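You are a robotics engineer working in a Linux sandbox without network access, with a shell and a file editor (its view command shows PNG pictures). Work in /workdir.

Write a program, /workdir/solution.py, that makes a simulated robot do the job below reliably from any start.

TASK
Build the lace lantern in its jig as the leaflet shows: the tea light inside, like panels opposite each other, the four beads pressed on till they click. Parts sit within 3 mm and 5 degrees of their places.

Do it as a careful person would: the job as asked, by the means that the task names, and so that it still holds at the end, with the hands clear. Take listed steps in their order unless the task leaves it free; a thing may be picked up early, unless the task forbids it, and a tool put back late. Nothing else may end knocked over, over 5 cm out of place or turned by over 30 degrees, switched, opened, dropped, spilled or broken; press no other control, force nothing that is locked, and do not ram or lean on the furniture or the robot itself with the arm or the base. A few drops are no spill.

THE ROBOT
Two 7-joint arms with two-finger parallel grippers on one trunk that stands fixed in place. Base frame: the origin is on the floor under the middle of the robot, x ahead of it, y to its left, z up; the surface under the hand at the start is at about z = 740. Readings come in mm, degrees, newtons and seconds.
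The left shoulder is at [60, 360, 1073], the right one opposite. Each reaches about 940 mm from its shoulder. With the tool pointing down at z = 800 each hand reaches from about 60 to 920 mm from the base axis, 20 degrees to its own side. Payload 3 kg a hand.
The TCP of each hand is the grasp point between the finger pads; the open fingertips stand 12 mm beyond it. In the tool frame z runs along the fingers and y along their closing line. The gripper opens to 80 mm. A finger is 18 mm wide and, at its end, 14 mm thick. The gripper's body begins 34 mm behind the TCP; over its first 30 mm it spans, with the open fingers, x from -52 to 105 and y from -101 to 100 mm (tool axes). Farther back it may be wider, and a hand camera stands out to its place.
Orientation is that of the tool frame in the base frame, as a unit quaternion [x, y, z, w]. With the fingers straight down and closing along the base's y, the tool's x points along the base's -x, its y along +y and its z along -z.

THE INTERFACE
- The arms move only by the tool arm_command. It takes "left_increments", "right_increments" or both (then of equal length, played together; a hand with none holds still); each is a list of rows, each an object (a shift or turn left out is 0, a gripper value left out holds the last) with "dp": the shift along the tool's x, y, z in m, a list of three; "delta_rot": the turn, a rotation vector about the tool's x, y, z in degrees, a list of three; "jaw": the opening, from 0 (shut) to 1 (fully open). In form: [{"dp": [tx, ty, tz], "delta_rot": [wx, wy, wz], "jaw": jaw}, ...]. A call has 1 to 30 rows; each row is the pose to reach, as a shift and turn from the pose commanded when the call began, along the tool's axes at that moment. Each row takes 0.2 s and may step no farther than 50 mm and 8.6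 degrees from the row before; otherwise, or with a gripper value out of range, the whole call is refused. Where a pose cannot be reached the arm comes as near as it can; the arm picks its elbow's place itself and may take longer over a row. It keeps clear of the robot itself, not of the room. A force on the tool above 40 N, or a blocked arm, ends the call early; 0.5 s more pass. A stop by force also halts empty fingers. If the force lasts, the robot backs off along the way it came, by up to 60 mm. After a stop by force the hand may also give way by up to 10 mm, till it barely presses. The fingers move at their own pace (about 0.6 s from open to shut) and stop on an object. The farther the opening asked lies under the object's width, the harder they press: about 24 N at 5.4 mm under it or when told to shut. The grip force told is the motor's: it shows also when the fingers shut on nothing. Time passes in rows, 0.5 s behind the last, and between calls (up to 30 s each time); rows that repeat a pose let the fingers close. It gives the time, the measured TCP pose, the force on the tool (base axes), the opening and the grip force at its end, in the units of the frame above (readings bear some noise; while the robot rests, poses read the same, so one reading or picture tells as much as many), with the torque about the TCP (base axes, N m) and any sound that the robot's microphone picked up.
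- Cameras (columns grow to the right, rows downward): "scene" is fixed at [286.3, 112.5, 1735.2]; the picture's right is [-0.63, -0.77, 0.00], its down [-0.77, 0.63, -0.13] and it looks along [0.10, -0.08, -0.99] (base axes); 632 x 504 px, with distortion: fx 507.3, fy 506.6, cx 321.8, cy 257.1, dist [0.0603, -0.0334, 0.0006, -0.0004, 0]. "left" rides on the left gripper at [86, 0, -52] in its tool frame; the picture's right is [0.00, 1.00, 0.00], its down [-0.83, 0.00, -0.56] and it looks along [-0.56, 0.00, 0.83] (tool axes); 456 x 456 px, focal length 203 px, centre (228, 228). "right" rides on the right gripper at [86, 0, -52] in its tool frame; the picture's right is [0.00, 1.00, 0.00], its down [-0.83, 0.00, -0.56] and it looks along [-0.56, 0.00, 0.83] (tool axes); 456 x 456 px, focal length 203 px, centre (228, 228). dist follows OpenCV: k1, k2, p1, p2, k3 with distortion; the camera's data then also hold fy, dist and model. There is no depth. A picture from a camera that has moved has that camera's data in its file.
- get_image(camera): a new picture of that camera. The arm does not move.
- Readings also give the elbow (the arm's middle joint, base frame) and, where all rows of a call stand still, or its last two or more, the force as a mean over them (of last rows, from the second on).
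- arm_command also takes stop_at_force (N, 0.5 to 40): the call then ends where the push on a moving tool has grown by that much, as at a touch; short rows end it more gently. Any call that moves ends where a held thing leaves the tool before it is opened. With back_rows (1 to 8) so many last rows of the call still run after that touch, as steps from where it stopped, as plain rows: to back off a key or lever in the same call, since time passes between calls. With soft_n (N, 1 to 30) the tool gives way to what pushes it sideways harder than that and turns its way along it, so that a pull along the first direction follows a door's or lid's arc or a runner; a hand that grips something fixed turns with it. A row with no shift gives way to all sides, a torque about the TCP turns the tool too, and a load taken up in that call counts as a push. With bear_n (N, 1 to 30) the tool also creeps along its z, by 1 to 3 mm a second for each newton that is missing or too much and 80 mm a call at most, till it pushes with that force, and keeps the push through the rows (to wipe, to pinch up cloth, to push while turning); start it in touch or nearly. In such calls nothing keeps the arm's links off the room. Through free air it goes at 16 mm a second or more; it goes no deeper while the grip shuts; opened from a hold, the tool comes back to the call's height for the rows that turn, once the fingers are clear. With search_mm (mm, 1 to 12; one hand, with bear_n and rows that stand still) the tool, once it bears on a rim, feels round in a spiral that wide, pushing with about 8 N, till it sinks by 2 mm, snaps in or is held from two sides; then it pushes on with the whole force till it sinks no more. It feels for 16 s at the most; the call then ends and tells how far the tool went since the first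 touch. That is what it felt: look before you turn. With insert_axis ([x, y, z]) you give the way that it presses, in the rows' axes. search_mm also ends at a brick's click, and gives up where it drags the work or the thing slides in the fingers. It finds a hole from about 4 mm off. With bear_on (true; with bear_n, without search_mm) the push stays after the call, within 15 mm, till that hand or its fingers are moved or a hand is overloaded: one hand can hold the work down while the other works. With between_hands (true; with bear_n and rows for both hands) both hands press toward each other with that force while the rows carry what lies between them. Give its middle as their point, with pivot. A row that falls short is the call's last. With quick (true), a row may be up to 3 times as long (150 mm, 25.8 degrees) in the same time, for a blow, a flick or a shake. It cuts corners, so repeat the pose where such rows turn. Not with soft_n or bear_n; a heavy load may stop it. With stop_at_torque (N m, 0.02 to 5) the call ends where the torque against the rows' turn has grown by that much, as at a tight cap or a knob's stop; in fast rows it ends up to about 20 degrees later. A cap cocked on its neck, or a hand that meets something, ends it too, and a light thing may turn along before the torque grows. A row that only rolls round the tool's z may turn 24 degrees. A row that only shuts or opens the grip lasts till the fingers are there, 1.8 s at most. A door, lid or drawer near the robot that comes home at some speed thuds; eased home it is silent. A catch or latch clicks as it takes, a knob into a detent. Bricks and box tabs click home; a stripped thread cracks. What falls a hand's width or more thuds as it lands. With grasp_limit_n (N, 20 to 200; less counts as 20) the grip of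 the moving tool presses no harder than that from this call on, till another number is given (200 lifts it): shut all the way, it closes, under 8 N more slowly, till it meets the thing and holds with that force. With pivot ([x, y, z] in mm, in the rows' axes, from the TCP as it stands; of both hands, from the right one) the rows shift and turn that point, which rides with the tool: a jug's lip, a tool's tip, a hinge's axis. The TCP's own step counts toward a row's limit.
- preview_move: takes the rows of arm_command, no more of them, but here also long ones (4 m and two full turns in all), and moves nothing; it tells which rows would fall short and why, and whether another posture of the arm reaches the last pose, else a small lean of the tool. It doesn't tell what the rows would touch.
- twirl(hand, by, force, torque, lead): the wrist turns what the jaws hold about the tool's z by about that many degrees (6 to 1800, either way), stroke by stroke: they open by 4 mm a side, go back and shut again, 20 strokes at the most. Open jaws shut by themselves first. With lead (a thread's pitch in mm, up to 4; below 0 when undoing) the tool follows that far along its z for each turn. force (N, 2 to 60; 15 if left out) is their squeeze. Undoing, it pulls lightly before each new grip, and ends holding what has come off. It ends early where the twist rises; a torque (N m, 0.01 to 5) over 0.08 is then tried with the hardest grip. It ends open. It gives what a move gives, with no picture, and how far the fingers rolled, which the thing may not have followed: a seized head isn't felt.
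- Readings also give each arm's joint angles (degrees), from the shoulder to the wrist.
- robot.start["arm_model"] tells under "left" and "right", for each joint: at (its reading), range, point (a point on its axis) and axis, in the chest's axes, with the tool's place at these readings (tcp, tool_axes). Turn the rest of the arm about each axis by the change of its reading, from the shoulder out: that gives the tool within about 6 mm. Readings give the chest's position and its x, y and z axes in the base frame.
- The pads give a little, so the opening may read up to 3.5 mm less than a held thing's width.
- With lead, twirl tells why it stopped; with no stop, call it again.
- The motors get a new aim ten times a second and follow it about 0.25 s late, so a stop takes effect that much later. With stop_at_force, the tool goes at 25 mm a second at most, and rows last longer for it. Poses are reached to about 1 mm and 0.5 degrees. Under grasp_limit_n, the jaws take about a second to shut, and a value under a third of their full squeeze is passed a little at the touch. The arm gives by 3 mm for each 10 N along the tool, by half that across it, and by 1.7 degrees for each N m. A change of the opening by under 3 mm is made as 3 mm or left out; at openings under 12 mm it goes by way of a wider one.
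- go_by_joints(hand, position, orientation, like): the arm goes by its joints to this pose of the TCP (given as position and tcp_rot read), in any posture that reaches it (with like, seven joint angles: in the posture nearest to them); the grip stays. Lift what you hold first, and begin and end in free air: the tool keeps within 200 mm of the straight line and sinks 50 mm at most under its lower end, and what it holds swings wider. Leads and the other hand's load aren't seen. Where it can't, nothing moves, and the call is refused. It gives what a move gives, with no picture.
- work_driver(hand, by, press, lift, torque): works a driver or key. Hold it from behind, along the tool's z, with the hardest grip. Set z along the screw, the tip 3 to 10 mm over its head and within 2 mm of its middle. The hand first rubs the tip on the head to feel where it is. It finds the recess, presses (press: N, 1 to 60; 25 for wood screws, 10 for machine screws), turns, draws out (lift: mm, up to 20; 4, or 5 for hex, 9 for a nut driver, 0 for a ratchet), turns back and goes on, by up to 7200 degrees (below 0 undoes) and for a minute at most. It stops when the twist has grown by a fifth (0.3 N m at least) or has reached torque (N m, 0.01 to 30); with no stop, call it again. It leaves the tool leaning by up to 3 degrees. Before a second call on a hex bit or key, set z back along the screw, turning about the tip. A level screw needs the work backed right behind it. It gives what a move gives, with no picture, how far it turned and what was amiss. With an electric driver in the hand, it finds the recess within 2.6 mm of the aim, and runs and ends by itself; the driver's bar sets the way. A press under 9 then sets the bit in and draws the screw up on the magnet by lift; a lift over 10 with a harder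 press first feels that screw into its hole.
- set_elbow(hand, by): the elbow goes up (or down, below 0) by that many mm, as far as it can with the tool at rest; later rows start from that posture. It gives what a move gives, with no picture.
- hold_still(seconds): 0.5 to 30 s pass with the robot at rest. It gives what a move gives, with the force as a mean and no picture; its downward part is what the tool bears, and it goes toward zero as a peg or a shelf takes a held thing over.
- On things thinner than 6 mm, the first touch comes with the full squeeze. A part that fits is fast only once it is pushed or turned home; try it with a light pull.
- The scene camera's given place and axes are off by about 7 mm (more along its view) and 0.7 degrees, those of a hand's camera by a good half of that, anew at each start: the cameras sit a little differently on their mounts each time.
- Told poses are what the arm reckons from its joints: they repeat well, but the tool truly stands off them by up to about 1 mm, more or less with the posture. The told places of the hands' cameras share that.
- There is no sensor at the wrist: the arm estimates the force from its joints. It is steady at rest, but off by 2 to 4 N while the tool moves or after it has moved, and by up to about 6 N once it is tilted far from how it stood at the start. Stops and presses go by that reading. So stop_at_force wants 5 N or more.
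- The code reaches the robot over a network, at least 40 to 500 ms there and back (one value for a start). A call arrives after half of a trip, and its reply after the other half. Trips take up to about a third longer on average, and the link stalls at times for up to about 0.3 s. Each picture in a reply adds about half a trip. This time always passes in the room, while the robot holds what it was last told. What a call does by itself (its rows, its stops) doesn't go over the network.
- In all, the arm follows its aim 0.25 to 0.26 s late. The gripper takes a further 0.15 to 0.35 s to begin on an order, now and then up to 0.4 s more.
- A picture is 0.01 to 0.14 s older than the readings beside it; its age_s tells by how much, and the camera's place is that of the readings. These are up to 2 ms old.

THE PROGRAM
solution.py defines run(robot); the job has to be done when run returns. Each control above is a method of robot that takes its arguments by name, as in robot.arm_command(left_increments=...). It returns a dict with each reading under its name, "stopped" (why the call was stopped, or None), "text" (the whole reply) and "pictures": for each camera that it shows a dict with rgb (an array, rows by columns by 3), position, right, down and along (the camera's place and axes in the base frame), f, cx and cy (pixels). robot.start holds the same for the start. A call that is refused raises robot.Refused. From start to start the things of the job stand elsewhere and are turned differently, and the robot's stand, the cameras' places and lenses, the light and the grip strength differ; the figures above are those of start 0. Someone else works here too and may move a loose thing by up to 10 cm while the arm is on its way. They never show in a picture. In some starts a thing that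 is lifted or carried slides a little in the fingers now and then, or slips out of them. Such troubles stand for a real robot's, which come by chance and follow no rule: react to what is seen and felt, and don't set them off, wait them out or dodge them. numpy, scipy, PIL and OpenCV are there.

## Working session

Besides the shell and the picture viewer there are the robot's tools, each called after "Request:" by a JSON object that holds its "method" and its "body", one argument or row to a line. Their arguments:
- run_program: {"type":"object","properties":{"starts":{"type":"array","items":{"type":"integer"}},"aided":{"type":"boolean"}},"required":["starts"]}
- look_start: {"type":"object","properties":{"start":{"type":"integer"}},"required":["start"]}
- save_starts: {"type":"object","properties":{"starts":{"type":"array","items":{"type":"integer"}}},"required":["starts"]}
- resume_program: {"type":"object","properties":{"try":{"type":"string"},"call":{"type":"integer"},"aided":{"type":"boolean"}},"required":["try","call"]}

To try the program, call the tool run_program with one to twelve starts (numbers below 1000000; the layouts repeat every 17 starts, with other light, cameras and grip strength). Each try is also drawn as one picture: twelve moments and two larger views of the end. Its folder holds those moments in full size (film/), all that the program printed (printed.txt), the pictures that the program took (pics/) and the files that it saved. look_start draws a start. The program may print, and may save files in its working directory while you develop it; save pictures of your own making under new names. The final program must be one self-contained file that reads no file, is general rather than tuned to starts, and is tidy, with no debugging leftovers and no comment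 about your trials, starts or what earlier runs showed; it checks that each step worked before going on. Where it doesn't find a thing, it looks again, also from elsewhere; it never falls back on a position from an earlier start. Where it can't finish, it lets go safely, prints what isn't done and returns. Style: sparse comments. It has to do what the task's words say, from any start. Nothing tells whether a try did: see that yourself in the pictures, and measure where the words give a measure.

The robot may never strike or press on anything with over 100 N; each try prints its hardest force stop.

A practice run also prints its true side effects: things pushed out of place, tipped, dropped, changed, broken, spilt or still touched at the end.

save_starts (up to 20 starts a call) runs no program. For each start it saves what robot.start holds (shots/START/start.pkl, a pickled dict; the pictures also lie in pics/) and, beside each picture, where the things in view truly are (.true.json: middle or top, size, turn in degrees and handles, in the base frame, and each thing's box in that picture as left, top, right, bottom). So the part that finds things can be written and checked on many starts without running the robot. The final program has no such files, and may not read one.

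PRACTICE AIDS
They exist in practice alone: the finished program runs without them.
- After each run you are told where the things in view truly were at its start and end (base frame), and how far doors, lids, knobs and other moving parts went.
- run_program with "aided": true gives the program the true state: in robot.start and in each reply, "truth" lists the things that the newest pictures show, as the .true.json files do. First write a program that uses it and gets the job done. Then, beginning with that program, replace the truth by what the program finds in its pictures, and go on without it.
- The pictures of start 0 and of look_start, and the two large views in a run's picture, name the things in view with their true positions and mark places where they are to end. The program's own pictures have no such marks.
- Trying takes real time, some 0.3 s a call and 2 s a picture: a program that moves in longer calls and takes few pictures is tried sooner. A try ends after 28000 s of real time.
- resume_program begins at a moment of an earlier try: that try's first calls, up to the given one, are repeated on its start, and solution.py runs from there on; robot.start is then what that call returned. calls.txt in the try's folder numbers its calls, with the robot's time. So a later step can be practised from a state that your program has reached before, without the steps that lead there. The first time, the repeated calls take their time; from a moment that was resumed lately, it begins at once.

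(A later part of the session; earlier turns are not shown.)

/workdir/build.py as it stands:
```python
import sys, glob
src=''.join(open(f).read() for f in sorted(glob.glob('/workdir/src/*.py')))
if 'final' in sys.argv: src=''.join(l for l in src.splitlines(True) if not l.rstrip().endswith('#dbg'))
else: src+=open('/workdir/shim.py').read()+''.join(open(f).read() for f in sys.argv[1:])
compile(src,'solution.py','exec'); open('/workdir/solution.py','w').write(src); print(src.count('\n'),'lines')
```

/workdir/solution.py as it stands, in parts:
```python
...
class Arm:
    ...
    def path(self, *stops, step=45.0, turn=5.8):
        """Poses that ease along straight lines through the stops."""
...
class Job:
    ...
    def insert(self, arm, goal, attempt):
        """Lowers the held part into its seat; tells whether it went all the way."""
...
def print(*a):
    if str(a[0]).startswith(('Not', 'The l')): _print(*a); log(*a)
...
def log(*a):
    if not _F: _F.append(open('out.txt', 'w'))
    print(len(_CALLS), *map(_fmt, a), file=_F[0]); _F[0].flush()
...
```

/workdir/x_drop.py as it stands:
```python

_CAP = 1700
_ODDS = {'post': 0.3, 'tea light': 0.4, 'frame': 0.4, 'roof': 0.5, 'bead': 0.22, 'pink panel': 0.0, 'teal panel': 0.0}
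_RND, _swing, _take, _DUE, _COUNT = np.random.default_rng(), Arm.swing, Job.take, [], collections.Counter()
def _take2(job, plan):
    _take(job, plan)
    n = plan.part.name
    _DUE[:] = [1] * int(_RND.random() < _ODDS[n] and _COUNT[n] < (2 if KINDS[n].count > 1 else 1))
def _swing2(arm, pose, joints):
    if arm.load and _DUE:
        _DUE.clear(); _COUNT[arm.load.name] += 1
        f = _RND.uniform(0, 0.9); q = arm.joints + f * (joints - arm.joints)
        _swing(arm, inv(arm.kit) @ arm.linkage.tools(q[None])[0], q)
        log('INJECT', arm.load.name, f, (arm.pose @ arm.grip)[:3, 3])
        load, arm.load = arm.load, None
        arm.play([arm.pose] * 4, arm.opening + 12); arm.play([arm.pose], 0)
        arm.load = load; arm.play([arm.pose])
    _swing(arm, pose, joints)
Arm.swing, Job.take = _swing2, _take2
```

```bash
cd /workdir && cat src/f_job.py
```

```text
# The job

CAMERA = np.array([[0, -0.829, -0.559, 86], [1, 0, 0, 0], [0, -0.559, 0.829, -52], [0, 0, 0, 1]])


def camera_on(target, distance, yaw, lean):
    """The tool pose from which the camera sees the target clear of the fingers."""
    pose = tool_pose((0, 0, 0), yaw, lean)
    return at(*(target - placed(pose, CAMERA[:3, 3] + distance * np.array([-0.375, 0, 0.927])))) @ pose


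class Job:
    def __init__(self, robot):
        self.robot, self.readings = robot, dict(robot.start)
        self.arms = [Arm(robot, self.readings, 'left', 1), Arm(robot, self.readings, 'right', -1)]
        self.table = Table()
        self.overview, self.vain_hunts = None, collections.Counter()

    def other(self, arm):
        return self.arms[arm is self.arms[0]]

    def look(self, arm):
        picture = self.robot.get_image(camera=arm.name)['pictures'][arm.name]
        return View(picture, arm, [(each, each.told @ hand_boxes(each.opening)) for each in self.arms])

    # Moving

    def move(self, arm, end, opening=80):
        """Takes a hand to a pose round everything else; an empty one takes the opening on the way."""
        opening = arm.opening if arm.load else opening
        for whim in range(4):
            if apart(end, arm.pose) < 3 and abs(opening - arm.opening) < 4:
                return
            router = Router(arm, self.other(arm), self.table.obstacles(arm.load), max(opening, arm.opening))
            up, *stops = router.find(end, whim)
            with contextlib.suppress(Refusal):
                if up.cost:
                    arm.go(up.pose, step=30)
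                for stop in stops:
                    arm.swing(stop.pose, stop.joints)
                if not arm.load and abs(opening - arm.opening) > 3:
                    arm.set_jaw(opening)
                if apart(end, arm.pose) > 3:
                    arm.go(end, step=30)
                return
        raise Setback('the arm does not get there')

    def travel(self, arm, end, opening=80):
        self.move(self.other(arm), self.other(arm).home)
        self.move(arm, end, opening)

    def withdraw(self):
        """Takes both hands out of the way, the outer one first if it can."""
        outer, inner = sorted(self.arms, key=lambda arm: -arm.side * arm.pose[1, 3])
        with contextlib.suppress(Setback):
            self.move(outer, outer.home)
        self.move(inner, inner.home)
        self.move(outer, outer.home)
        return True

    def watch(self, holder, end):
        """Brings the idle hand to where it sees best how the part sits between the other hand's pads."""
        arm, part, tool = self.other(holder), holder.load, holder.pose
        part.pose = tool @ holder.grip
        target = 0.7 * placed(part.pose, part.shape.middle * 0.5) + 0.3 * placed(end @ holder.grip, part.shape.middle * 0.5)
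        poses = np.array([camera_on(target, distance, -yaw * arm.side, lean) for yaw in range(-15, 136, 15)
                          for distance, lean in ((240, 45), (270, 30), (290, 48), (320, 32), (380, 25))])
        poses = poses[np.isfinite(arm.strain(poses))]
        busy = holder.bodies(holder.postures(raised(end, np.linspace(0, (tool - end)[2, 3] + 10, 3)), holder.joints), 50)
        bodies, merits = arm.bodies(arm.postures(poses)), []
        poses = poses[(clearance(bodies, busy.reshape(-1, 4, 4), 60.0) > BERTH + 3) & (clearance(bodies, self.table.obstacles(part)) > 18)]
        for pose in poses:
            camera = Camera(pose @ CAMERA, np.r_[tool @ hand_boxes(holder.opening), pose @ hand_boxes(80)])
            points, _, _, length, gradient = camera.edges(part.shape, part.pose, self.table.things(part))
            slopes = jacobian(tool, points, gradient)[:, [0, 2, 4]]
            merits.append(np.linalg.slogdet(slopes.T * length @ slopes + np.eye(3))[1])
        for k in np.argsort(merits - arm.strain(poses) / 4)[::-1][:8]:
            with contextlib.suppress(Setback):
                self.move(arm, poses[k])
                log('watch', merits[k], max(merits), untwist(poses[k] @ CAMERA)[:3], arm.joints.round())  #dbg
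                if holder.reaches(end):
                    return
        self.move(arm, arm.home)

    # Looking round

    def tour(self, arm, stops):
        """Pictures from those of the poses that the arm gets to."""
        views = []
        for pose in stops:
            with contextlib.suppress(Setback):
                self.travel(arm, pose)
                views.append(self.look(arm))
        if len(views) < len(stops): log('tour', len(views), len(stops))  #dbg
        return views

    def views_of(self, target, distance):
        """Pictures of a place from several sides, from no nearer than the distance."""
        arm, obstacles, stops = self.arms[int(target[1] < 0)], self.table.obstacles(), []
        things = self.table.things()
        things = things[clearance(things[:, None], (at(*target) @ column(1, -1, 1))[None]) > 3]
        for yaw in (55, -5, -65, -125):
            poses = np.array([camera_on(target, distance + more, yaw * arm.side, lean)
                              for more in (0, 40, 80, 130) for lean in (10, -10, 25)])
            poses = poses[np.isfinite(arm.strain(poses)) & (clearance(poses[:, None] @ hand_boxes(80), obstacles, 25.0) > 20)]
            eyes = (poses @ CAMERA)[:, :3, 3]
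            stops += [pose for pose, eye in zip(poses, eyes) if first_hit(eye, (target - eye)[None], things)[0] > 1][:1]
        if len(stops) < 2:
            stops += [camera_on(target, 330, yaw * arm.side, -15) for yaw in (0, -90)]
        return self.tour(arm, stops)

    def find_base(self):
        for x, y in ((540, 200), (470, 140), (620, 260)):
            views = []
            for arm in self.arms:
                pose = inv(arm.kit) @ tool_pose((x, y * arm.side, 1120), 0, -20)
                arm.go(at(z=(pose - arm.pose)[2, 3]) @ arm.pose)
                arm.swing(pose, arm.postures(pose[None])[0])
                views.append(self.look(arm))
                views[-1].block(NOTHING)
            poses = resting_poses(BASE, at(z=-MAT_Z), views, around((0, 0), 250), self.table.mat)
            for score, pose in search(BASE, poses, views, NOTHING):
                log('base', score, untwist(pose))  #dbg
                if score > 0.25:
                    pose = misfit(BASE, np.eye(4), at(*pose[:2, 3], 0, untwist(pose)[5]))[0]
                    for arm in self.arms:
                        arm.kit = arm.kit @ pose
                    return views
        raise Setback('the base is not to be seen')

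    def prepare(self):
        """Finds the base, calibrates each hand's camera on it and surveys the table."""
        self.table = Table()
        views = self.find_base()
        unknown = [box(-250, 150, -400, 400, MAT_Z, 115), box(150, 400, -400, 400, MAT_Z, 60), box(240, 400, -400, 400, 60, 240)]
        self.table.fixtures += unknown
        for arm in self.arms:
            stops = [tool_pose((x, y * arm.side, z), 0, lean) for x, y, z, lean in ((30, 230, 230, -20), (100, 165, 215, -34), (30, 90, 230, -20))]
            stops += [camera_on(np.zeros(3), 240, yaw * arm.side, lean) for yaw, lean in ((65, -5), (0, 20), (-70, -5))]
            stops += [camera_on(80 * UP, 300, -50 * arm.side, 30)]
            views += self.tour(arm, stops)
            calibrate(arm, [view for view in views if view.arm is arm])
            log('cal', arm.name, untwist(arm.kit), untwist(arm.mount), [norm(v.own_error[:3, 3]).round(2) for v in views if v.arm is arm])  #dbg
        del self.table.fixtures[-len(unknown):]
        self.table.survey(views)
        for arm, idle in (self.arms, self.arms[::-1]):
            arm.bounds = np.r_[WALLS, grown(idle.bodies(idle.postures(idle.home[None]))[0], 15)]
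        keep('survey', self, views)  #dbg
        return True

    def examine(self, name, place, hints=()):
        """Close looks for a part near a place; tells whether it is there."""
        radius = SHAPES[name].radius
        views = self.views_of(place, 110 + 2.5 * radius)
        hints = [pose for pose in hints if norm(placed(pose, SHAPES[name].middle) - place) < 2 * radius + 30]
        keep('examine', self, views, name=name, place=place, hints=hints)  #dbg
        for part in self.table.spot(name, views, around(place, 25 + radius), 1, True, hints):
            if part.score > KINDS[name].least:
                part.sure = True
                self.table.parts.append(part)
                return True
        return False

    def hunt(self, name, leads, hints):
        """Looks for a missing part at the leads, and then all over the table from there outward."""
        if any(self.examine(name, place, hints) for place in leads):
            return True
        places = sorted(grid([-120, 110], [-280, -95, 95, 280], [10]), key=lambda place: norm(place - (leads + [UP])[0]))
        self.table.ghosts.clear()
        for place in places:
            views = self.views_of(place, 260)
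            keep('hunt', self, views, name=name, place=place)  #dbg
            for part in self.table.spot(name, views, around(place, 150), 2, True):
                if self.examine(name, part.middle, [part.pose]):
                    return True
                self.table.ghosts.append(part)
        return False

    def take_stock(self, needed, seat):
        """Makes sure of doubtful parts and looks for missing ones, since they may lie in the way."""
        table, before = self.table, self.overview
        self.withdraw()
        self.overview = self.robot.get_image(camera='scene')['pictures']['scene']
        for part in [part for part in table.parts if not part.sure]:
            table.forget(part)
            self.examine(part.name, part.middle, [part.pose])
        for name, kind in KINDS.items():
            while sum(part.name == name for part in table.parts) < kind.count and self.vain_hunts[name] < 1 + 2 * (name == needed):
                leads, hints, lost = [], [seat] * (name == needed), table.lost.pop(name, None)
                if lost and before:
                    vacated = grown(lost.pose @ lost.shape.boxes, 12)
                    leads = changed_places(before, self.overview, self.arms[0].kit, table.obstacles(), vacated)[:3] + [lost.middle]
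                    hints.append(lost.pose)
                    keep('leads', self, [], name=name, scenes=(before['number'], self.overview['number']), vacated=vacated)  #dbg
                log('hunt', name, *leads)  #dbg
                self.vain_hunts[name] += not self.hunt(name, leads + [placed(pose, kind.shape.middle) for pose in hints[:name == needed]], hints)

    def lantern_views(self):
        """A picture from each hand, tied to the base."""
        views = [self.look(arm) for arm in self.arms]
        for view in views:
            anchor(view, self.table.things(self.table.base))
        return views

    # Taking a part

    def take(self, plan):
        """Looks at the part once more from just above, and grips it."""
        arm, part, kind, table = plan.arm, plan.part, KINDS[plan.part.name], self.table
        log('plan', part.name, arm.name, plan.cost, plan.opening, part.middle, 'grip', untwist(inv(part.pose) @ plan.grasp)[:3], 'lean', np.degrees(np.arccos(-0.9999999 * np.array([plan.grasp[2, 2], (plan.goal @ inv(part.pose) @ plan.grasp)[2, 2]]))))  #dbg
        arm.mishaps.append(plan.grasp)
        self.travel(arm, at(z=40) @ plan.grasp, plan.opening)
        views = [self.look(arm)]
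        score, pose = table.follow(part, views, 1.5)
        rest = at(*-part.pose[:2, 3], -ground(part.middle, table.mat)) @ part.pose
        nearby = resting_poses(part.shape, rest, views, around(part.middle, 40 + part.shape.radius), table.mat)
        nearby = search(part.shape, nearby, views, table.things(part))
        log('hover', part.score, score, untwist(pose @ inv(part.pose) @ at(*part.middle)) - np.r_[part.middle, 0, 0, 0], 'nearby', *[(s, (p - part.pose)[:3, 3]) for s, p in nearby])  #dbg
        keep('hover', self, views, part=part, pose=pose)  #dbg
        if score < 0.4 * min(part.score, 0.6) or any(other > score + 0.15 and misfit(part.shape, there, pose)[1] > 4 for other, there in nearby):
            table.forget(part)
            raise Setback('it is no longer where it was')
        shift = placed(pose, part.shape.middle) - part.middle
        pose = at(*np.clip(shift[:2], -4, 4)) @ part.pose if part.shape.round or pose[2, 2] < 0.99 else pose
        grasp, part.pose = pose @ inv(part.pose) @ plan.grasp, pose
        arm.go(at(z=40) @ grasp)
        part.sure = False
        if arm.play(arm.path(grasp, step=6), stop_at_force=8) and arm.pose[2, 3] > grasp[2, 3] + 2:
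            raise Setback('the hand met something on the way down')
        arm.settle(np.zeros(3), grasp[:3, 3], 1.0, 1.0)
        arm.set_jaw(0)
        log('grip', arm.opening, untwist(inv(grasp) @ arm.pose))  #dbg
        if not max(kind.width - 4, 0.5) < arm.opening < kind.width + (2.5 if pose[2, 2] > 0.5 else 6):
            arm.set_jaw(plan.opening)
            raise Setback('the fingers did not get it')
        arm.grip = inv(arm.pose) @ pose
        arm.grip[1, 3] = (inv(grasp) @ pose)[1, 3]
        arm.load, arm.origin, part.sure = part, pose, True
        arm.mishaps.pop()

    def carry(self, arm, pose):
        """Takes the held part to a pose."""
        arm.lift(16, 8)
        self.travel(arm, pose @ inv(arm.grip))

    def release(self, arm, opening):
        arm.load.pose = arm.pose @ arm.grip
        arm.set_jaw(opening)
        arm.lift(45)

    def put_down(self, arm, pose):
        """Sets the held part down outside the lantern."""
        part = arm.load
        self.carry(arm, at(z=40) @ pose)
        arm.lower(44, 6)
        if part.name == 'post' and (arm.pose @ arm.grip - pose)[2, 3] > 6:
            arm.feel_in()
        self.release(arm, KINDS[part.name].opening)
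        part.sure = False

    def move_into_the_open(self, part, seat):
        """Tells whether the hand could get at the part."""
        plan = plan_into_the_open(self.arms, self.table, part, seat)
        log('into the open', part.name, part.middle, plan and plan.cost)  #dbg
        if plan:
            self.take(plan)
            self.put_down(plan.arm, plan.goal)
        return bool(plan)

    def nudge(self, part):
        """Pushes a part out of a corner where the fingers cannot close on it; tells whether there was a way."""
        plan = plan_nudge(self.arms, self.table, part)
        part.sure = False
        if plan:
            arm, opening, start, end = plan
            log('nudge', part.name, part.middle, arm.name, opening, untwist(start), end[:3, 3])  #dbg
            arm.mishaps.append(start)
            self.travel(arm, at(z=40) @ start, opening)
            if arm.play(arm.path(start, step=6), stop_at_force=8) or arm.play(arm.path(end, step=3), stop_at_force=8):
                raise Setback('the hand met something')
            part.pose = at(*(1 - 5 / apart(start, end)) * (end - start)[:3, 3]) @ part.pose
            arm.go(at(*3 * unit((start - end)[:3, 3])) @ end)
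            arm.lift(45)
        return bool(plan)

    def make_room(self):
        """Moves a part that the lantern would hem in, if the hand can get at one; tells whether it did."""
        for name in TOPPING:
            seat = dict(STEPS)[name]
            for part in self.table.loose(name):
                if part.hemmed is None:
                    part.hemmed = hemmed_in(self.arms, self.table, part, seat)
                if part.hemmed and self.move_into_the_open(part, seat):
                    return True
        return False

    # Setting it in

    def measure(self, arm):
        part, tool = arm.load, arm.pose
        part.pose = tool @ arm.grip
        views = self.lantern_views()
        part.pose = self.table.held_pose(part, tool, views)
        keep('measure', self, views, part=part, pose=part.pose, tool=tool, grip=arm.grip)  #dbg
        arm.grip = inv(tool) @ part.pose
        return views

    def start_panel(self, arm, goal, side):
        """One lower corner into its groove, then the other, so that the panel's length need not fit at once."""
        def tool(x, z, tilt):
            return goal @ at(side * (37.5 + x), 0, POST_TOP + z, 0, side * tilt) @ at(-side * 37.5) @ inv(arm.grip)
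        start, corner = tool(-1.2, 2.5, 3.5), placed(arm.grip, [side * 15, 0, 0])
        arm.go(at(z=2) @ start, start)
        arm.settle(corner, placed(start, corner), 0.4, 1.0)
        stops = [tool(-1.2, -2, 3.5), tool(1, -2.5, 3.5), tool(1, -8, 3.5), tool(0, -14, 0)]
        return not arm.play(arm.path(*stops, step=1.6, turn=0.9), stop_at_force=5)

    def insert(self, arm, goal, attempt):
        """Lowers the held part into its seat; tells whether it went all the way."""
        name, depth = arm.load.name, KINDS[arm.load.name].depth

        def height():
            return (arm.pose @ arm.grip)[2, 3] - goal[2, 3]
        arm.snapped = False
        if 'panel' in name:
            if not self.start_panel(arm, goal, np.sign(goal[:3, 0] @ arm.pose[:3, 0]) * (-1) ** attempt):
                log('no start', height())  #dbg
                return False
            arm.lower(height() - 5, 10, 4)
            arm.lower(min(height(), 8) + 4, 7)
        else:
            arm.go(at(z=depth + 3) @ goal @ inv(arm.grip))
            arm.settle(arm.grip[:3, 3], goal[:3, 3] + (depth + 3) * UP, 0.4, 1.0)
            arm.lower(height() + 5, 6)
        log('height', height())  #dbg
        if name in ('post', 'bead') and height() > 6 and not arm.snapped:
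            arm.feel_in()
            log('searched', height(), untwist(inv(goal) @ arm.pose @ arm.grip))  #dbg
        if name == 'bead':
            for force in (20, 30):
                if height() < 6 and not arm.snapped:
                    arm.lower(0.4 * force + 2, force)
                    log('pressed', height(), arm.snapped)  #dbg
            return arm.snapped or height() < 3
        return height() < min(depth / 2, 4)

    def set_in(self, arm, seat):
        """Carries the held part over its seat, measures it there and sets it in."""
        part, kind = arm.load, KINDS[arm.load.name]
        self.carry(arm, at(z=kind.depth + 32) @ seat)
        self.watch(arm, seat @ inv(arm.grip))
        for attempt in range(6):
            self.measure(arm)
            seat = misfit(part.shape, part.pose, seat)[0]
            arm.go(at(z=kind.depth + 7) @ seat @ inv(arm.grip))
            goal = self.table.goal(part, seat, self.measure(arm))
            aside = 0.45 * min(attempt, 3) * (attempt > 1) * np.array([np.cos(2.4 * attempt), np.sin(2.4 * attempt)])
            if self.insert(arm, at(*aside) @ goal, attempt):
                return
            arm.lift(seat[2, 3] + kind.depth + 20 - (arm.pose @ arm.grip)[2, 3], 10)
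        raise Setback('it would not go in')

    def press_bead(self, arm, seat):
        """Pushes a bead that sits on its pin home with the fingertips."""
        tip = tool_pose(seat[:3, 3] + 36 * UP, -40 * arm.side)
        self.travel(arm, at(z=20) @ tip, 0)
        arm.go(tip, step=8)
        for force in (20, 32):
            if not arm.snapped:
                arm.lower(0.4 * force + 5, force)
        arm.lift(45)

    def fetch(self, name, seat):
        """Takes the handiest part of a kind, and gives the plan for it; or else makes one handier."""
        table, loose = self.table, self.table.loose(name)
        if not loose:
            raise Setback('it is not to be found')
        plans = [best_plan(self.arms, part, part.pose, seat, table.obstacles(part)) for part in loose]
        plan = min(plans, key=lambda plan: plan.cost - 100 * plan.part.in_the_way)
        if plan.cost > (8 if name == 'bead' else 15) and self.move_into_the_open(plan.part, seat):
            return None
        if np.isinf(plan.cost):
            if any(self.nudge(part) for part in loose):
                return None
            raise Setback('the hand cannot get at it')
        self.take(plan)
        return plan

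    def fit_part(self, name, seat, attempt):
        """One try at a step; tells whether it is done."""
        table, kind = self.table, KINDS[name]
        self.take_stock(name, seat)
        for part in table.loose(name):
            if np.less(misfit(part.shape, part.pose, seat)[1:], (2.0, 3.0)).all() and name != 'bead':
                part.seat = seat
                return True
        if name in WALLING and attempt < 8 and self.make_room():
            return False
        plan = self.fetch(name, seat)
        if not plan:
            return False
        arm, part = plan.arm, plan.part
        arm.mishaps.append(plan.goal @ inv(arm.grip))
        self.set_in(arm, plan.goal)
        arm.mishaps.pop()
        self.release(arm, kind.opening)
        part.pose, part.sure = plan.goal, False
        if name == 'bead' and not arm.snapped:
            self.press_bead(arm, seat)
        part.seat = plan.goal
        views = self.lantern_views()
        score = table.check(part, views)
        log('placed', score)  #dbg
        keep('placed', self, views, part=part, pose=part.pose)  #dbg
        part.sure = arm.snapped if name == 'bead' else score > 0.7 * kind.least
        if not part.sure:
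            raise Setback('it does not sit in its place')
        return True

    def free_the_hands(self):
        """Gives up on what has been dropped, and puts back what is still held."""
        for arm in self.arms:
            if arm.load and arm.dropped:
                arm.load.pose = arm.origin
                self.table.forget(arm.load)
                arm.load = None
            if arm.load:
                self.put_down(arm, arm.origin)

    def persist(self, title, step):
        """Tries a step until it is done; tells whether it is."""
        log('==', title, self.readings['time_s'])  #dbg
        for attempt in range(16):
            try:
                self.free_the_hands()
                if step(attempt):
                    return True
            except Setback as setback:
                log('SETBACK', title, setback)  #dbg
                print(f'{title}: {setback}')
        return False

    def build(self):
        steps = list(STEPS)
        if self.persist('survey', lambda attempt: self.prepare()):
            while steps and self.persist(steps[0][0], functools.partial(self.fit_part, *steps[0])):
                del steps[0]
        self.persist('clearing the hands', lambda attempt: self.withdraw())
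        print('Not done: ' + ', '.join(name for name, _ in steps) if steps else 'The lantern is built.')


def run(robot):
    Job(robot).build()
```

```bash
cd /workdir && python3 build.py && mkdir -p /tmp/smoke && cd /tmp/smoke && python3 -c "
import sys; sys.path.insert(0,'/workdir')
import solution as s
s.log('hello',1.0,[1,2.]); print(open('out.txt').read())
" && cd /workdir && cat dev.py t10.py ed.py calls.py
```

```text
1787 lines
0 hello 1.00 [1, 2.00]

import os
os.environ.update(OMP_NUM_THREADS="1",OPENBLAS_NUM_THREADS="1")
import sys, types, pickle, glob, time, numpy as np, cv2
from mont import montage
np.set_printoptions(precision=2,suppress=True,linewidth=220)
def source(): return ''.join(open(f).read() for f in sorted(glob.glob('/workdir/src/*.py')))
S=types.ModuleType('S'); open('/workdir/built.py','w').write(source()); exec(compile(source(),'/workdir/built.py','exec'),S.__dict__)
def load(run): return pickle.load(open(f'/workdir/runs/{run}/log.pkl','rb'))
def draw(view,items,scale=3,crop=None,boxes=None,gain=1.0,label=None,rot=True):
    im=cv2.resize(np.clip(view.rgb[...,::-1]*gain,0,255).astype(np.uint8),None,fx=scale,fy=scale,interpolation=cv2.INTER_CUBIC)
    allp=[]
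    for shape,T in items:
        P,g,off,w=S.edge_matches(view,shape,T,np.zeros((0,4,4)) if boxes is None else boxes,1.5)
        uv=view.pixels(view.local(P)).T; allp.append(view.pixels(view.local(S.placed(T,shape.points))).T)
        for q,o,ww in zip(uv,off,w):
            cv2.circle(im,tuple(np.round(((q+.5)*scale-.5)*16).astype(int)),16,(0,255,0) if abs(o)<.6 and ww>.05 else (0,0,255),-1,cv2.LINE_AA,4)
    if crop:
        a=allp[0]; c=((a.min(0)+a.max(0))/2*scale).astype(int); c=np.clip(c,crop//2,im.shape[0]-crop//2)
        im=im[c[1]-crop//2:c[1]+crop//2,c[0]-crop//2:c[0]+crop//2]
    im=cv2.rotate(im,cv2.ROTATE_180) if rot else im.copy()
    if label: cv2.putText(im,label,(4,14),0,0.45,(0,255,255),1)
    return im
class A:
    def __init__(s,n): s.name=n; s.kit=S.at(550,0,766); s.mount=np.eye(4); s.offset=np.zeros(3); s.told=np.eye(4); s.birch=np.array([0.03,-0.09])
def oldview(entry,arms):
    tag,h,pic,st=entry; hands=[]
    for n,a in arms.items():
        T=S.at(*st[n+'_position']); T[:3,:3]=S.Rotation.from_quat(st[n+'_tcp_rot']).as_matrix()
        hands.append((a,T@S.hand_boxes(st[n+'_gripper_width'])))
    v=S.View(pic,arms[h],hands); v.tag=tag; v.st=st
    v.tool=S.at(*st[h+'_position']); v.tool[:3,:3]=S.Rotation.from_quat(st[h+'_tcp_rot']).as_matrix()
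    v.lever=v.told[:3,3]-v.tool[:3,3]
    return v
NONE=np.zeros((0,4,4))

KIND={'post':'post','pink lace':'pink panel','teal lace':'teal panel','tea light':'tea light','frame':'frame','roof':'roof','bead':'bead'}
def truth_parts(tr,B):
    out=[]
    for t in tr:
        k=[v for n,v in KIND.items() if n in t['name']]
        if not k: continue
        k=k[0]; c=np.array(t['centre'])-B; z=t['foot_top_z'][0]-B[2]+(12 if k=='post' else 0)
        out.append((k,S.at(c[0],c[1],z,t['yaw'])))
    return out
def setup(n):
    L=load(f'011_start{n}'); B,d=pickle.load(open('/workdir/cal11.pkl','rb'))[n]; arms={h:A(h) for h in d}
    for h in d: arms[h].__dict__.update(d[h])
    V=[oldview(l,arms) for l in L]
    for v in V[:14]: S.anchor(v,NONE)
    tr={}
    for l in L[:14]:
        for t in l[3]['truth']: tr[(t['name'],tuple(t['centre']))]=t
    return B,arms,V,truth_parts(tr.values(),B)
def arms0():
    arms={h:A(h) for h in('left','right')}
    arms['right'].kit=S.at(503.6,-15.2,766.4,-.35); arms['right'].mount=S.twist([3.3,2.1,-6.9,-.28,0,-.28])
    arms['left'].kit=S.at(502.5,-13.5,765.3,-.23); arms['left'].mount=S.twist([1.4,1.45,5.14,.18,-.03,.35])
    return arms
S.log=lambda *a: None; S.keep=lambda *a,**k: None
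class Run:
    def __init__(s,run):
        s.dir=glob.glob(f'/workdir/runs/{run}')[0]; d=pickle.load(open(s.dir+'/log.pkl','rb')); s.kept,s.calls=d['kept'],d['calls']
        fs=sorted((f for f in glob.glob(s.dir+'/pics/*.png') if not f.split('/')[-1].startswith('000')),key=lambda f:int(f.split('/')[-1].split('_')[0]))
        ns=[k+1 for k,c in enumerate(s.calls) if c[2]['pictures']]; assert len(ns)==len(fs),(len(ns),len(fs)); s.files=dict(zip(ns,fs))
    def pic(s,number,cam):
        p=dict(s.calls[number-1][2]['pictures'][cam]); p['rgb']=cv2.imread(s.files[number])[...,::-1]; p['number']=number; return p
    def scene(s,k):
        e=s.kept[k] if isinstance(k,(int,np.integer)) else k
        job=S.Job.__new__(S.Job); job.readings=pickle.load(open('/workdir/shots/0/start.pkl','rb'))
        for c in s.calls[:e['call']]:
            if c[0]!='get_image' and c[0]!='preview_move': job.readings.update(c[2])
        job.arms=[S.Arm(None,job.readings,n,a['side']) for n,a in e['arms'].items()]
        for a in job.arms: a.__dict__.update(e['arms'][a.name])
        arms={a.name:a for a in job.arms}; views=[]
        for v in e['views']:
            w=S.View(s.pic(v['number'],v['arm']),arms[v['arm']],[(arms[n],h) for n,h in v['hands']]); w.locate(S.untwist(v['own_error'])); views.append(w)
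        t=job.table=S.Table(); t.parts=[S.Part(*p) for p in e['parts']]; t.base=t.parts[0]; t.fixtures=list(e['fixtures']); t.mat=e['mat']
        return e,job,views,(t.parts[e['part']] if e['part'] is not None else None)
    def at(s,call): return min(range(len(s.kept)),key=lambda k:abs(s.kept[k]['call']-call))
    def show(s,calls,out='/workdir/v/a.png',scale=2.5,crop=450,cols=4,gain=1.3):
        ims=[]
        for c in calls:
            e,job,views,part=s.scene(s.at(c))
            for v in views:
                items=[(S.SHAPES[e['name']],e['pose'])]
                ims.append(draw(v,items,scale,crop,job.table.things(part),gain,f"{e['call']} {e['tag']} {v.arm.name}"))
        montage(ims,out,cols)
def wire(view,boxes,scale=3,centre=None,crop=500,gain=1.1,col=(0,255,0)):
    im=cv2.resize(np.clip(view.rgb[...,::-1]*gain,0,255).astype(np.uint8),None,fx=scale,fy=scale,interpolation=cv2.INTER_CUBIC)
    C=S.grid([-1,1],[-1,1],[-1,1]); px=lambda P:(view.pixels(view.local(P)).T+.5)*scale-.5
    for b in boxes:
        W=S.placed(b,C); q=px(W); z=S.placed(np.linalg.inv(view.pose),W)[:,2]
        for i in range(8):
            for j in range(i):
                if abs(C[i]-C[j]).sum()==2 and min(z[i],z[j])>10: cv2.line(im,tuple((q[i]*16).astype(int)),tuple((q[j]*16).astype(int)),col,1,cv2.LINE_AA,4)
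    if centre is not None:
        c=np.clip(px(np.array([centre]))[0].astype(int),crop//2,im.shape[0]-crop//2); im=im[c[1]-crop//2:c[1]+crop//2,c[0]-crop//2:c[0]+crop//2]
    return cv2.rotate(im,cv2.ROTATE_180)
def truth_job(n):
    import json
    tr={}
    for f in glob.glob(f'/workdir/shots/{n}/pics/*.true.json'):
        d=json.load(open(f)); d=d if isinstance(d,list) else d.get('things',d.get('truth'))
        for t in d: tr[(t['name'],tuple(t['centre']))]=t
    tr=list(tr.values()); B=np.array([t['centre'] for t in tr if 'frame' in t['name']][0],float)+[110,-230,0]; B[2]=766
    class Rb: start=pickle.load(open(f'/workdir/shots/{n}/start.pkl','rb'))
    J=S.Job(Rb); J.leaf=(172,0); ly=0; T=J.table; T.mat=S.box(-188.5,108.5,-348,348,-26,-18)
    for a in J.arms: a.kit=S.at(*B)
    for t in tr:
        c=np.array(t['centre'])-B
        if 'leaflet' in t['name']:
            yaw=t['yaw']+90; x=c[0]+np.tan(np.radians(yaw))*c[1]-np.tan(np.radians(30))*(c[2]+26)/np.cos(np.radians(yaw))
            J.leaf=x-LEAF,yaw; ly=c[1]-np.sin(np.radians(yaw))*100
    T.fixtures.append(S.at(J.leaf[0],0,-26,J.leaf[1],30)@S.at(y=ly)@S.box(0,60,-235,235,-40,305))
    for k,Q in truth_parts(tr,B):
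        if k=='bead' and Q[2,3]<-26.6: Q=S.at(Q[0,3],Q[1,3],-18,{6:153,10:0}.get(n,int(c[1]*7)%360),90)@S.at(z=-9.8)
        if k in('bead','roof','tea light','frame'): T.parts.append(S.Part(k,Q))
    T.parts+=[S.Part('post',S.at(x,y,-4)) for x in (0,60) for y in (130,190)]+[S.Part(k+' panel',S.at(x,-160,-18,90)) for k,x in (('teal',-81),('pink',-29),('teal',23),('pink',75))]
    T.note_holders(); return J
LEAF=27
from dev import *
from numpy.linalg import inv,norm
S.log=lambda *a: print(*a) if 0 else None
for n in map(int,sys.argv[1:]):
    B,arms,V,parts=setup(n); views=[v for v in V[:14] if v.tag!='cal 240 0 -25']; t=time.time()
    T=S.Table(); T.survey(views); out=[]
    for p in T.parts[1:]:
        e=min([S.misfit(p.shape,p.pose,Q)[1:] for k,Q in parts if k==p.name]); out.append(f'{p.name[:4]} {p.score:.2f}/{e[0]:.1f}/{e[1]:.0f}')
    print(n,len(out),*out,round(time.time()-t),sep='|')
    pickle.dump(([(p.name,p.pose,p.score) for p in T.parts],T.fixtures,T.mat,B,parts),open(f'v/tab{n}.pkl','wb')); sys.stdout.flush(); continue
    A2=[S.Arm(None,{},'left',1),S.Arm(None,{},'right',-1)]
    for a in A2: a.kit=S.at(*B)
    out=[]; t=time.time()
    for name,seat in S.STEPS:
        ps=[pl for p in T.loose(name) for pl in S.plans(A2,p,p.pose,seat,T.obstacles(p))]
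        if not ps: out.append(name+' NONE'); p=T.loose(name)[0]; p.pose=p.seat=seat; continue
        pl=min(ps,key=lambda p:p.cost); pl.part.pose=pl.part.seat=seat
        out.append(f'{name[:4]} {pl.arm.name[0]} {pl.cost:.1f} {np.degrees(np.arccos(-pl.grasp[2,2])):.0f}/{np.degrees(np.arccos(-pl.end[2,2])):.0f}')
    print('   ',*out,round(time.time()-t),sep='|',flush=True)
def sub(f,a,b,n=1):
    f='/workdir/src/'+[x for x in __import__('os').listdir('/workdir/src') if x.startswith(f)][0]
    s=open(f).read(); assert s.count(a)==n,(f,a,s.count(a)); open(f,'w').write(s.replace(a,b))
def between(f,a,b,new):
    f='/workdir/src/'+[x for x in __import__('os').listdir('/workdir/src') if x.startswith(f)][0]
    s=open(f).read(); i=s.index(a); j=s.index(b,i+1) if b else len(s); open(f,'w').write(s[:i]+new+s[j:])
import sys,pickle,numpy as np,glob
np.set_printoptions(precision=0,suppress=True,linewidth=200)
C=pickle.load(open(glob.glob(f'/workdir/runs/{sys.argv[1]}/log.pkl')[0],'rb'))['calls']
for k in range(int(sys.argv[2])-1,int(sys.argv[3])):
    n,kw,r=C[k]
    if n=='get_image': print(k+1,'pic',kw['camera']); continue
    if n=='preview_move': print(k+1,'preview',r['text'][:150]); continue
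    hs=[h for h in('left','right') if k==0 or any(np.abs(np.array(r[h+key])-[c for c in C[:k] if h+key in c[2]][-1][2][h+key]).max()>.3 for key in('_position','_gripper_width'))]
    t=[l for l in r['text'].split('\n') if ':' not in l[:26] or l.startswith(('stopped','heard'))]
    print(k+1,n[:6],{a:b for a,b in kw.items() if a in('stop_at_force','search_mm')} or '',*[f"{h[0]} {np.array(r[h+'_position'])} j{np.array(r[h+'_joint angles'])} w{r[h+'_gripper_width']} F{np.array(r[h+'_contact_force'])}" for h in hs],' '.join(t)[:int(sys.argv[4]) if len(sys.argv)>4 else 200])
```

```bash
cd /workdir && timeout 550 python3 t10.py 1 2 3 4 5 6 7 8 9 10 11 12 2>&1 | cut -c1-330; python3 build.py x_drop.py
```

```text
1|15|post 0.49/0.2/0|post 0.48/0.3/0|post 0.48/0.2/1|post 0.47/0.5/3|teal 0.55/0.7/0|teal 0.47/0.3/1|pink 0.55/1.0/1|pink 0.49/0.2/0|roof 0.64/0.5/1|fram 0.80/0.3/0|tea  0.73/0.2/0|bead 0.78/0.2/0|bead 0.62/0.3/0|bead 0.45/0.3/0|bead 0.29/1.0/0|24
2|15|post 0.51/0.6/1|post 0.48/0.4/0|post 0.46/0.5/2|post 0.43/0.5/1|teal 0.53/1.5/1|teal 0.42/0.5/1|pink 0.52/1.2/2|pink 0.49/0.2/1|roof 0.63/0.9/1|fram 0.79/0.6/1|tea  0.69/0.6/0|bead 0.79/0.3/0|bead 0.69/0.3/0|bead 0.63/0.3/0|bead 0.51/0.4/0|21
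3|15|post 0.48/0.3/0|post 0.47/0.3/1|post 0.45/0.4/1|post 0.45/0.4/3|teal 0.53/0.7/1|teal 0.40/0.9/2|pink 0.52/1.2/1|pink 0.51/0.3/0|roof 0.61/0.5/0|fram 0.80/0.5/0|tea  0.71/0.4/0|bead 0.77/0.2/0|bead 0.75/0.5/0|bead 0.44/0.5/0|bead 0.30/0.7/0|24
4|15|post 0.52/0.3/0|post 0.49/0.3/0|post 0.48/0.4/1|post 0.46/0.4/2|teal 0.54/0.7/1|teal 0.44/0.6/1|pink 0.52/0.8/1|pink 0.44/0.3/0|roof 0.60/0.6/1|fram 0.78/0.4/0|tea  0.70/0.3/0|bead 0.79/0.2/0|bead 0.78/0.2/0|bead 0.73/0.3/0|bead 0.65/0.2/0|23
5|15|post 0.48/0.4/0|post 0.46/0.5/0|post 0.43/0.5/1|post 0.43/0.4/4|teal 0.52/0.8/1|teal 0.40/0.9/1|pink 0.49/1.8/2|pink 0.50/0.4/0|roof 0.63/0.4/0|fram 0.78/0.5/0|tea  0.74/0.5/0|bead 0.77/0.3/0|bead 0.72/0.4/0|bead 0.71/0.6/0|bead 0.39/0.2/0|22
6|15|post 0.50/0.2/0|post 0.50/0.2/0|post 0.51/0.1/1|post 0.47/0.4/2|teal 0.55/0.7/0|teal 0.42/0.3/1|pink 0.55/0.6/1|pink 0.46/0.1/1|roof 0.66/0.6/1|fram 0.79/0.2/0|tea  0.71/0.3/0|bead 0.78/0.2/0|bead 0.76/0.3/0|bead 0.37/1.5/90|bead 0.27/0.5/0|16
7|15|post 0.50/0.6/1|post 0.48/0.5/0|post 0.47/0.6/1|post 0.46/0.7/3|teal 0.54/0.7/1|teal 0.43/0.9/1|pink 0.52/1.1/1|pink 0.51/0.2/0|roof 0.59/0.5/0|fram 0.79/0.5/0|tea  0.71/0.4/0|bead 0.73/0.4/0|bead 0.65/0.6/0|bead 0.55/0.4/0|bead 0.44/1.0/0|18
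8|15|post 0.49/0.5/1|post 0.45/0.5/1|post 0.39/0.6/1|post 0.43/1.2/4|teal 0.50/0.8/1|teal 0.41/1.1/2|pink 0.48/1.8/2|pink 0.45/0.4/0|roof 0.62/0.6/0|fram 0.76/0.8/0|tea  0.68/0.6/0|bead 0.79/0.4/0|bead 0.76/0.4/0|bead 0.73/0.5/0|bead 0.71/0.7/0|24
9|15|post 0.49/0.6/0|post 0.45/0.6/0|post 0.43/0.9/4|post 0.41/0.6/1|teal 0.51/0.8/1|teal 0.40/1.5/2|pink 0.50/0.3/0|pink 0.47/1.5/2|roof 0.63/0.3/1|fram 0.75/0.5/0|tea  0.74/0.5/0|bead 0.65/0.4/0|bead 0.65/0.6/0|bead 0.57/0.9/0|bead 0.41/0.2/0|22
10|15|post 0.49/0.2/0|post 0.48/0.3/1|post 0.44/1.2/4|post 0.42/0.3/1|teal 0.49/0.7/1|teal 0.41/0.8/1|pink 0.49/1.6/1|pink 0.45/0.6/0|roof 0.67/0.5/0|fram 0.79/0.4/0|tea  0.70/0.4/0|bead 0.72/0.9/0|bead 0.70/0.6/0|bead 0.34/2.1/90|bead 0.31/0.8/0|12
11|15|post 0.48/0.4/1|post 0.47/0.4/1|post 0.45/0.5/3|post 0.43/0.6/1|teal 0.51/0.7/1|teal 0.39/0.5/1|pink 0.52/1.5/1|pink 0.46/0.5/0|roof 0.61/0.4/0|fram 0.78/0.8/1|tea  0.73/0.6/0|bead 0.75/0.5/0|bead 0.72/0.3/0|bead 0.41/0.5/0|bead 0.35/183.7/90|12
12|15|post 0.49/0.5/0|post 0.45/0.5/1|post 0.40/0.4/2|post 0.38/0.6/1|teal 0.49/0.8/1|teal 0.40/0.4/1|pink 0.48/2.0/2|pink 0.47/0.5/0|roof 0.59/0.5/1|fram 0.76/0.7/0|tea  0.70/0.7/0|bead 0.78/0.5/0|bead 0.75/0.6/0|bead 0.64/0.8/0|bead 0.25/0.9/0|11
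1806 lines
```

Request:
{"method": "run_program", "body": {
  "starts": [18]
}}

```text
start 18: the program ran to its end; ended at 938 s after 518 calls; force stops 1, the hardest at 40 N; side effects: none; picture: runs/021_start18/film.png
truly, at the start (base frame, mm): lantern post middle [564.0, 115.0, 813.0], turned -90.0 degrees; lantern post middle [564.0, 175.0, 813.0], turned -90.0 degrees; lantern post middle [504.0, 115.0, 813.0], turned -90.0 degrees; lantern post middle [504.0, 175.0, 813.0], turned -90.0 degrees; pink lace panel middle [579.0, -175.0, 796.0], turned -90.0 degrees; pink lace panel middle [475.0, -175.0, 796.0], turned -90.0 degrees; teal lace panel middle [527.0, -175.0, 796.0], turned -90.0 degrees; teal lace panel middle [423.0, -175.0, 796.0], turned -90.0 degrees; battery tea light middle [373.0, 25.0, 767.0], turned 12.0 degrees; lantern top frame middle [394.0, 215.0, 760.0], turned -90.0 degrees; lantern roof middle [463.0, -325.0, 771.0], turned -158.0 degrees; pearl end bead middle [607.0, 37.0, 757.0], turned 30.0 degrees; pearl end bead middle [534.0, -239.0, 757.0], turned 50.0 degrees; pearl end bead middle [305.0, -259.0, 749.0], turned -133.0 degrees; pearl end bead middle [367.0, -78.0, 757.0], turned 111.0 degrees; lantern leaflet middle [781.0, 4.0, 873.0], turned -79.0 degrees
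truly, at the end (base frame, mm): lantern post middle [546.0, -56.0, 817.0], turned -90.0 degrees; lantern post middle [462.0, -56.0, 817.0], turned -90.0 degrees; lantern post middle [483.0, 36.0, 774.0], turned -99.0 degrees; lantern post middle [546.0, 28.0, 817.0], turned -90.0 degrees; pink lace panel middle [580.0, -175.0, 796.0], turned -90.0 degrees; pink lace panel middle [476.0, -175.0, 796.0], turned -90.0 degrees; teal lace panel middle [528.0, -175.0, 796.0], turned -90.0 degrees; teal lace panel middle [424.0, -175.0, 796.0], turned -90.0 degrees; battery tea light middle [504.0, -15.0, 779.0], turned 1.0 degrees; lantern top frame middle [395.0, 215.0, 760.0], turned -90.0 degrees; lantern roof middle [463.0, -325.0, 771.0], turned -158.0 degrees; pearl end bead middle [355.0, 25.0, 757.0], turned 79.0 degrees; pearl end bead middle [535.0, -239.0, 757.0], turned 50.0 degrees; pearl end bead middle [305.0, -259.0, 749.0], turned -133.0 degrees; pearl end bead middle [368.0, -78.0, 757.0], turned 111.0 degrees
Not done: post, pink panel, pink panel, teal panel, teal panel, frame, bead, bead, bead, bead, roof
```

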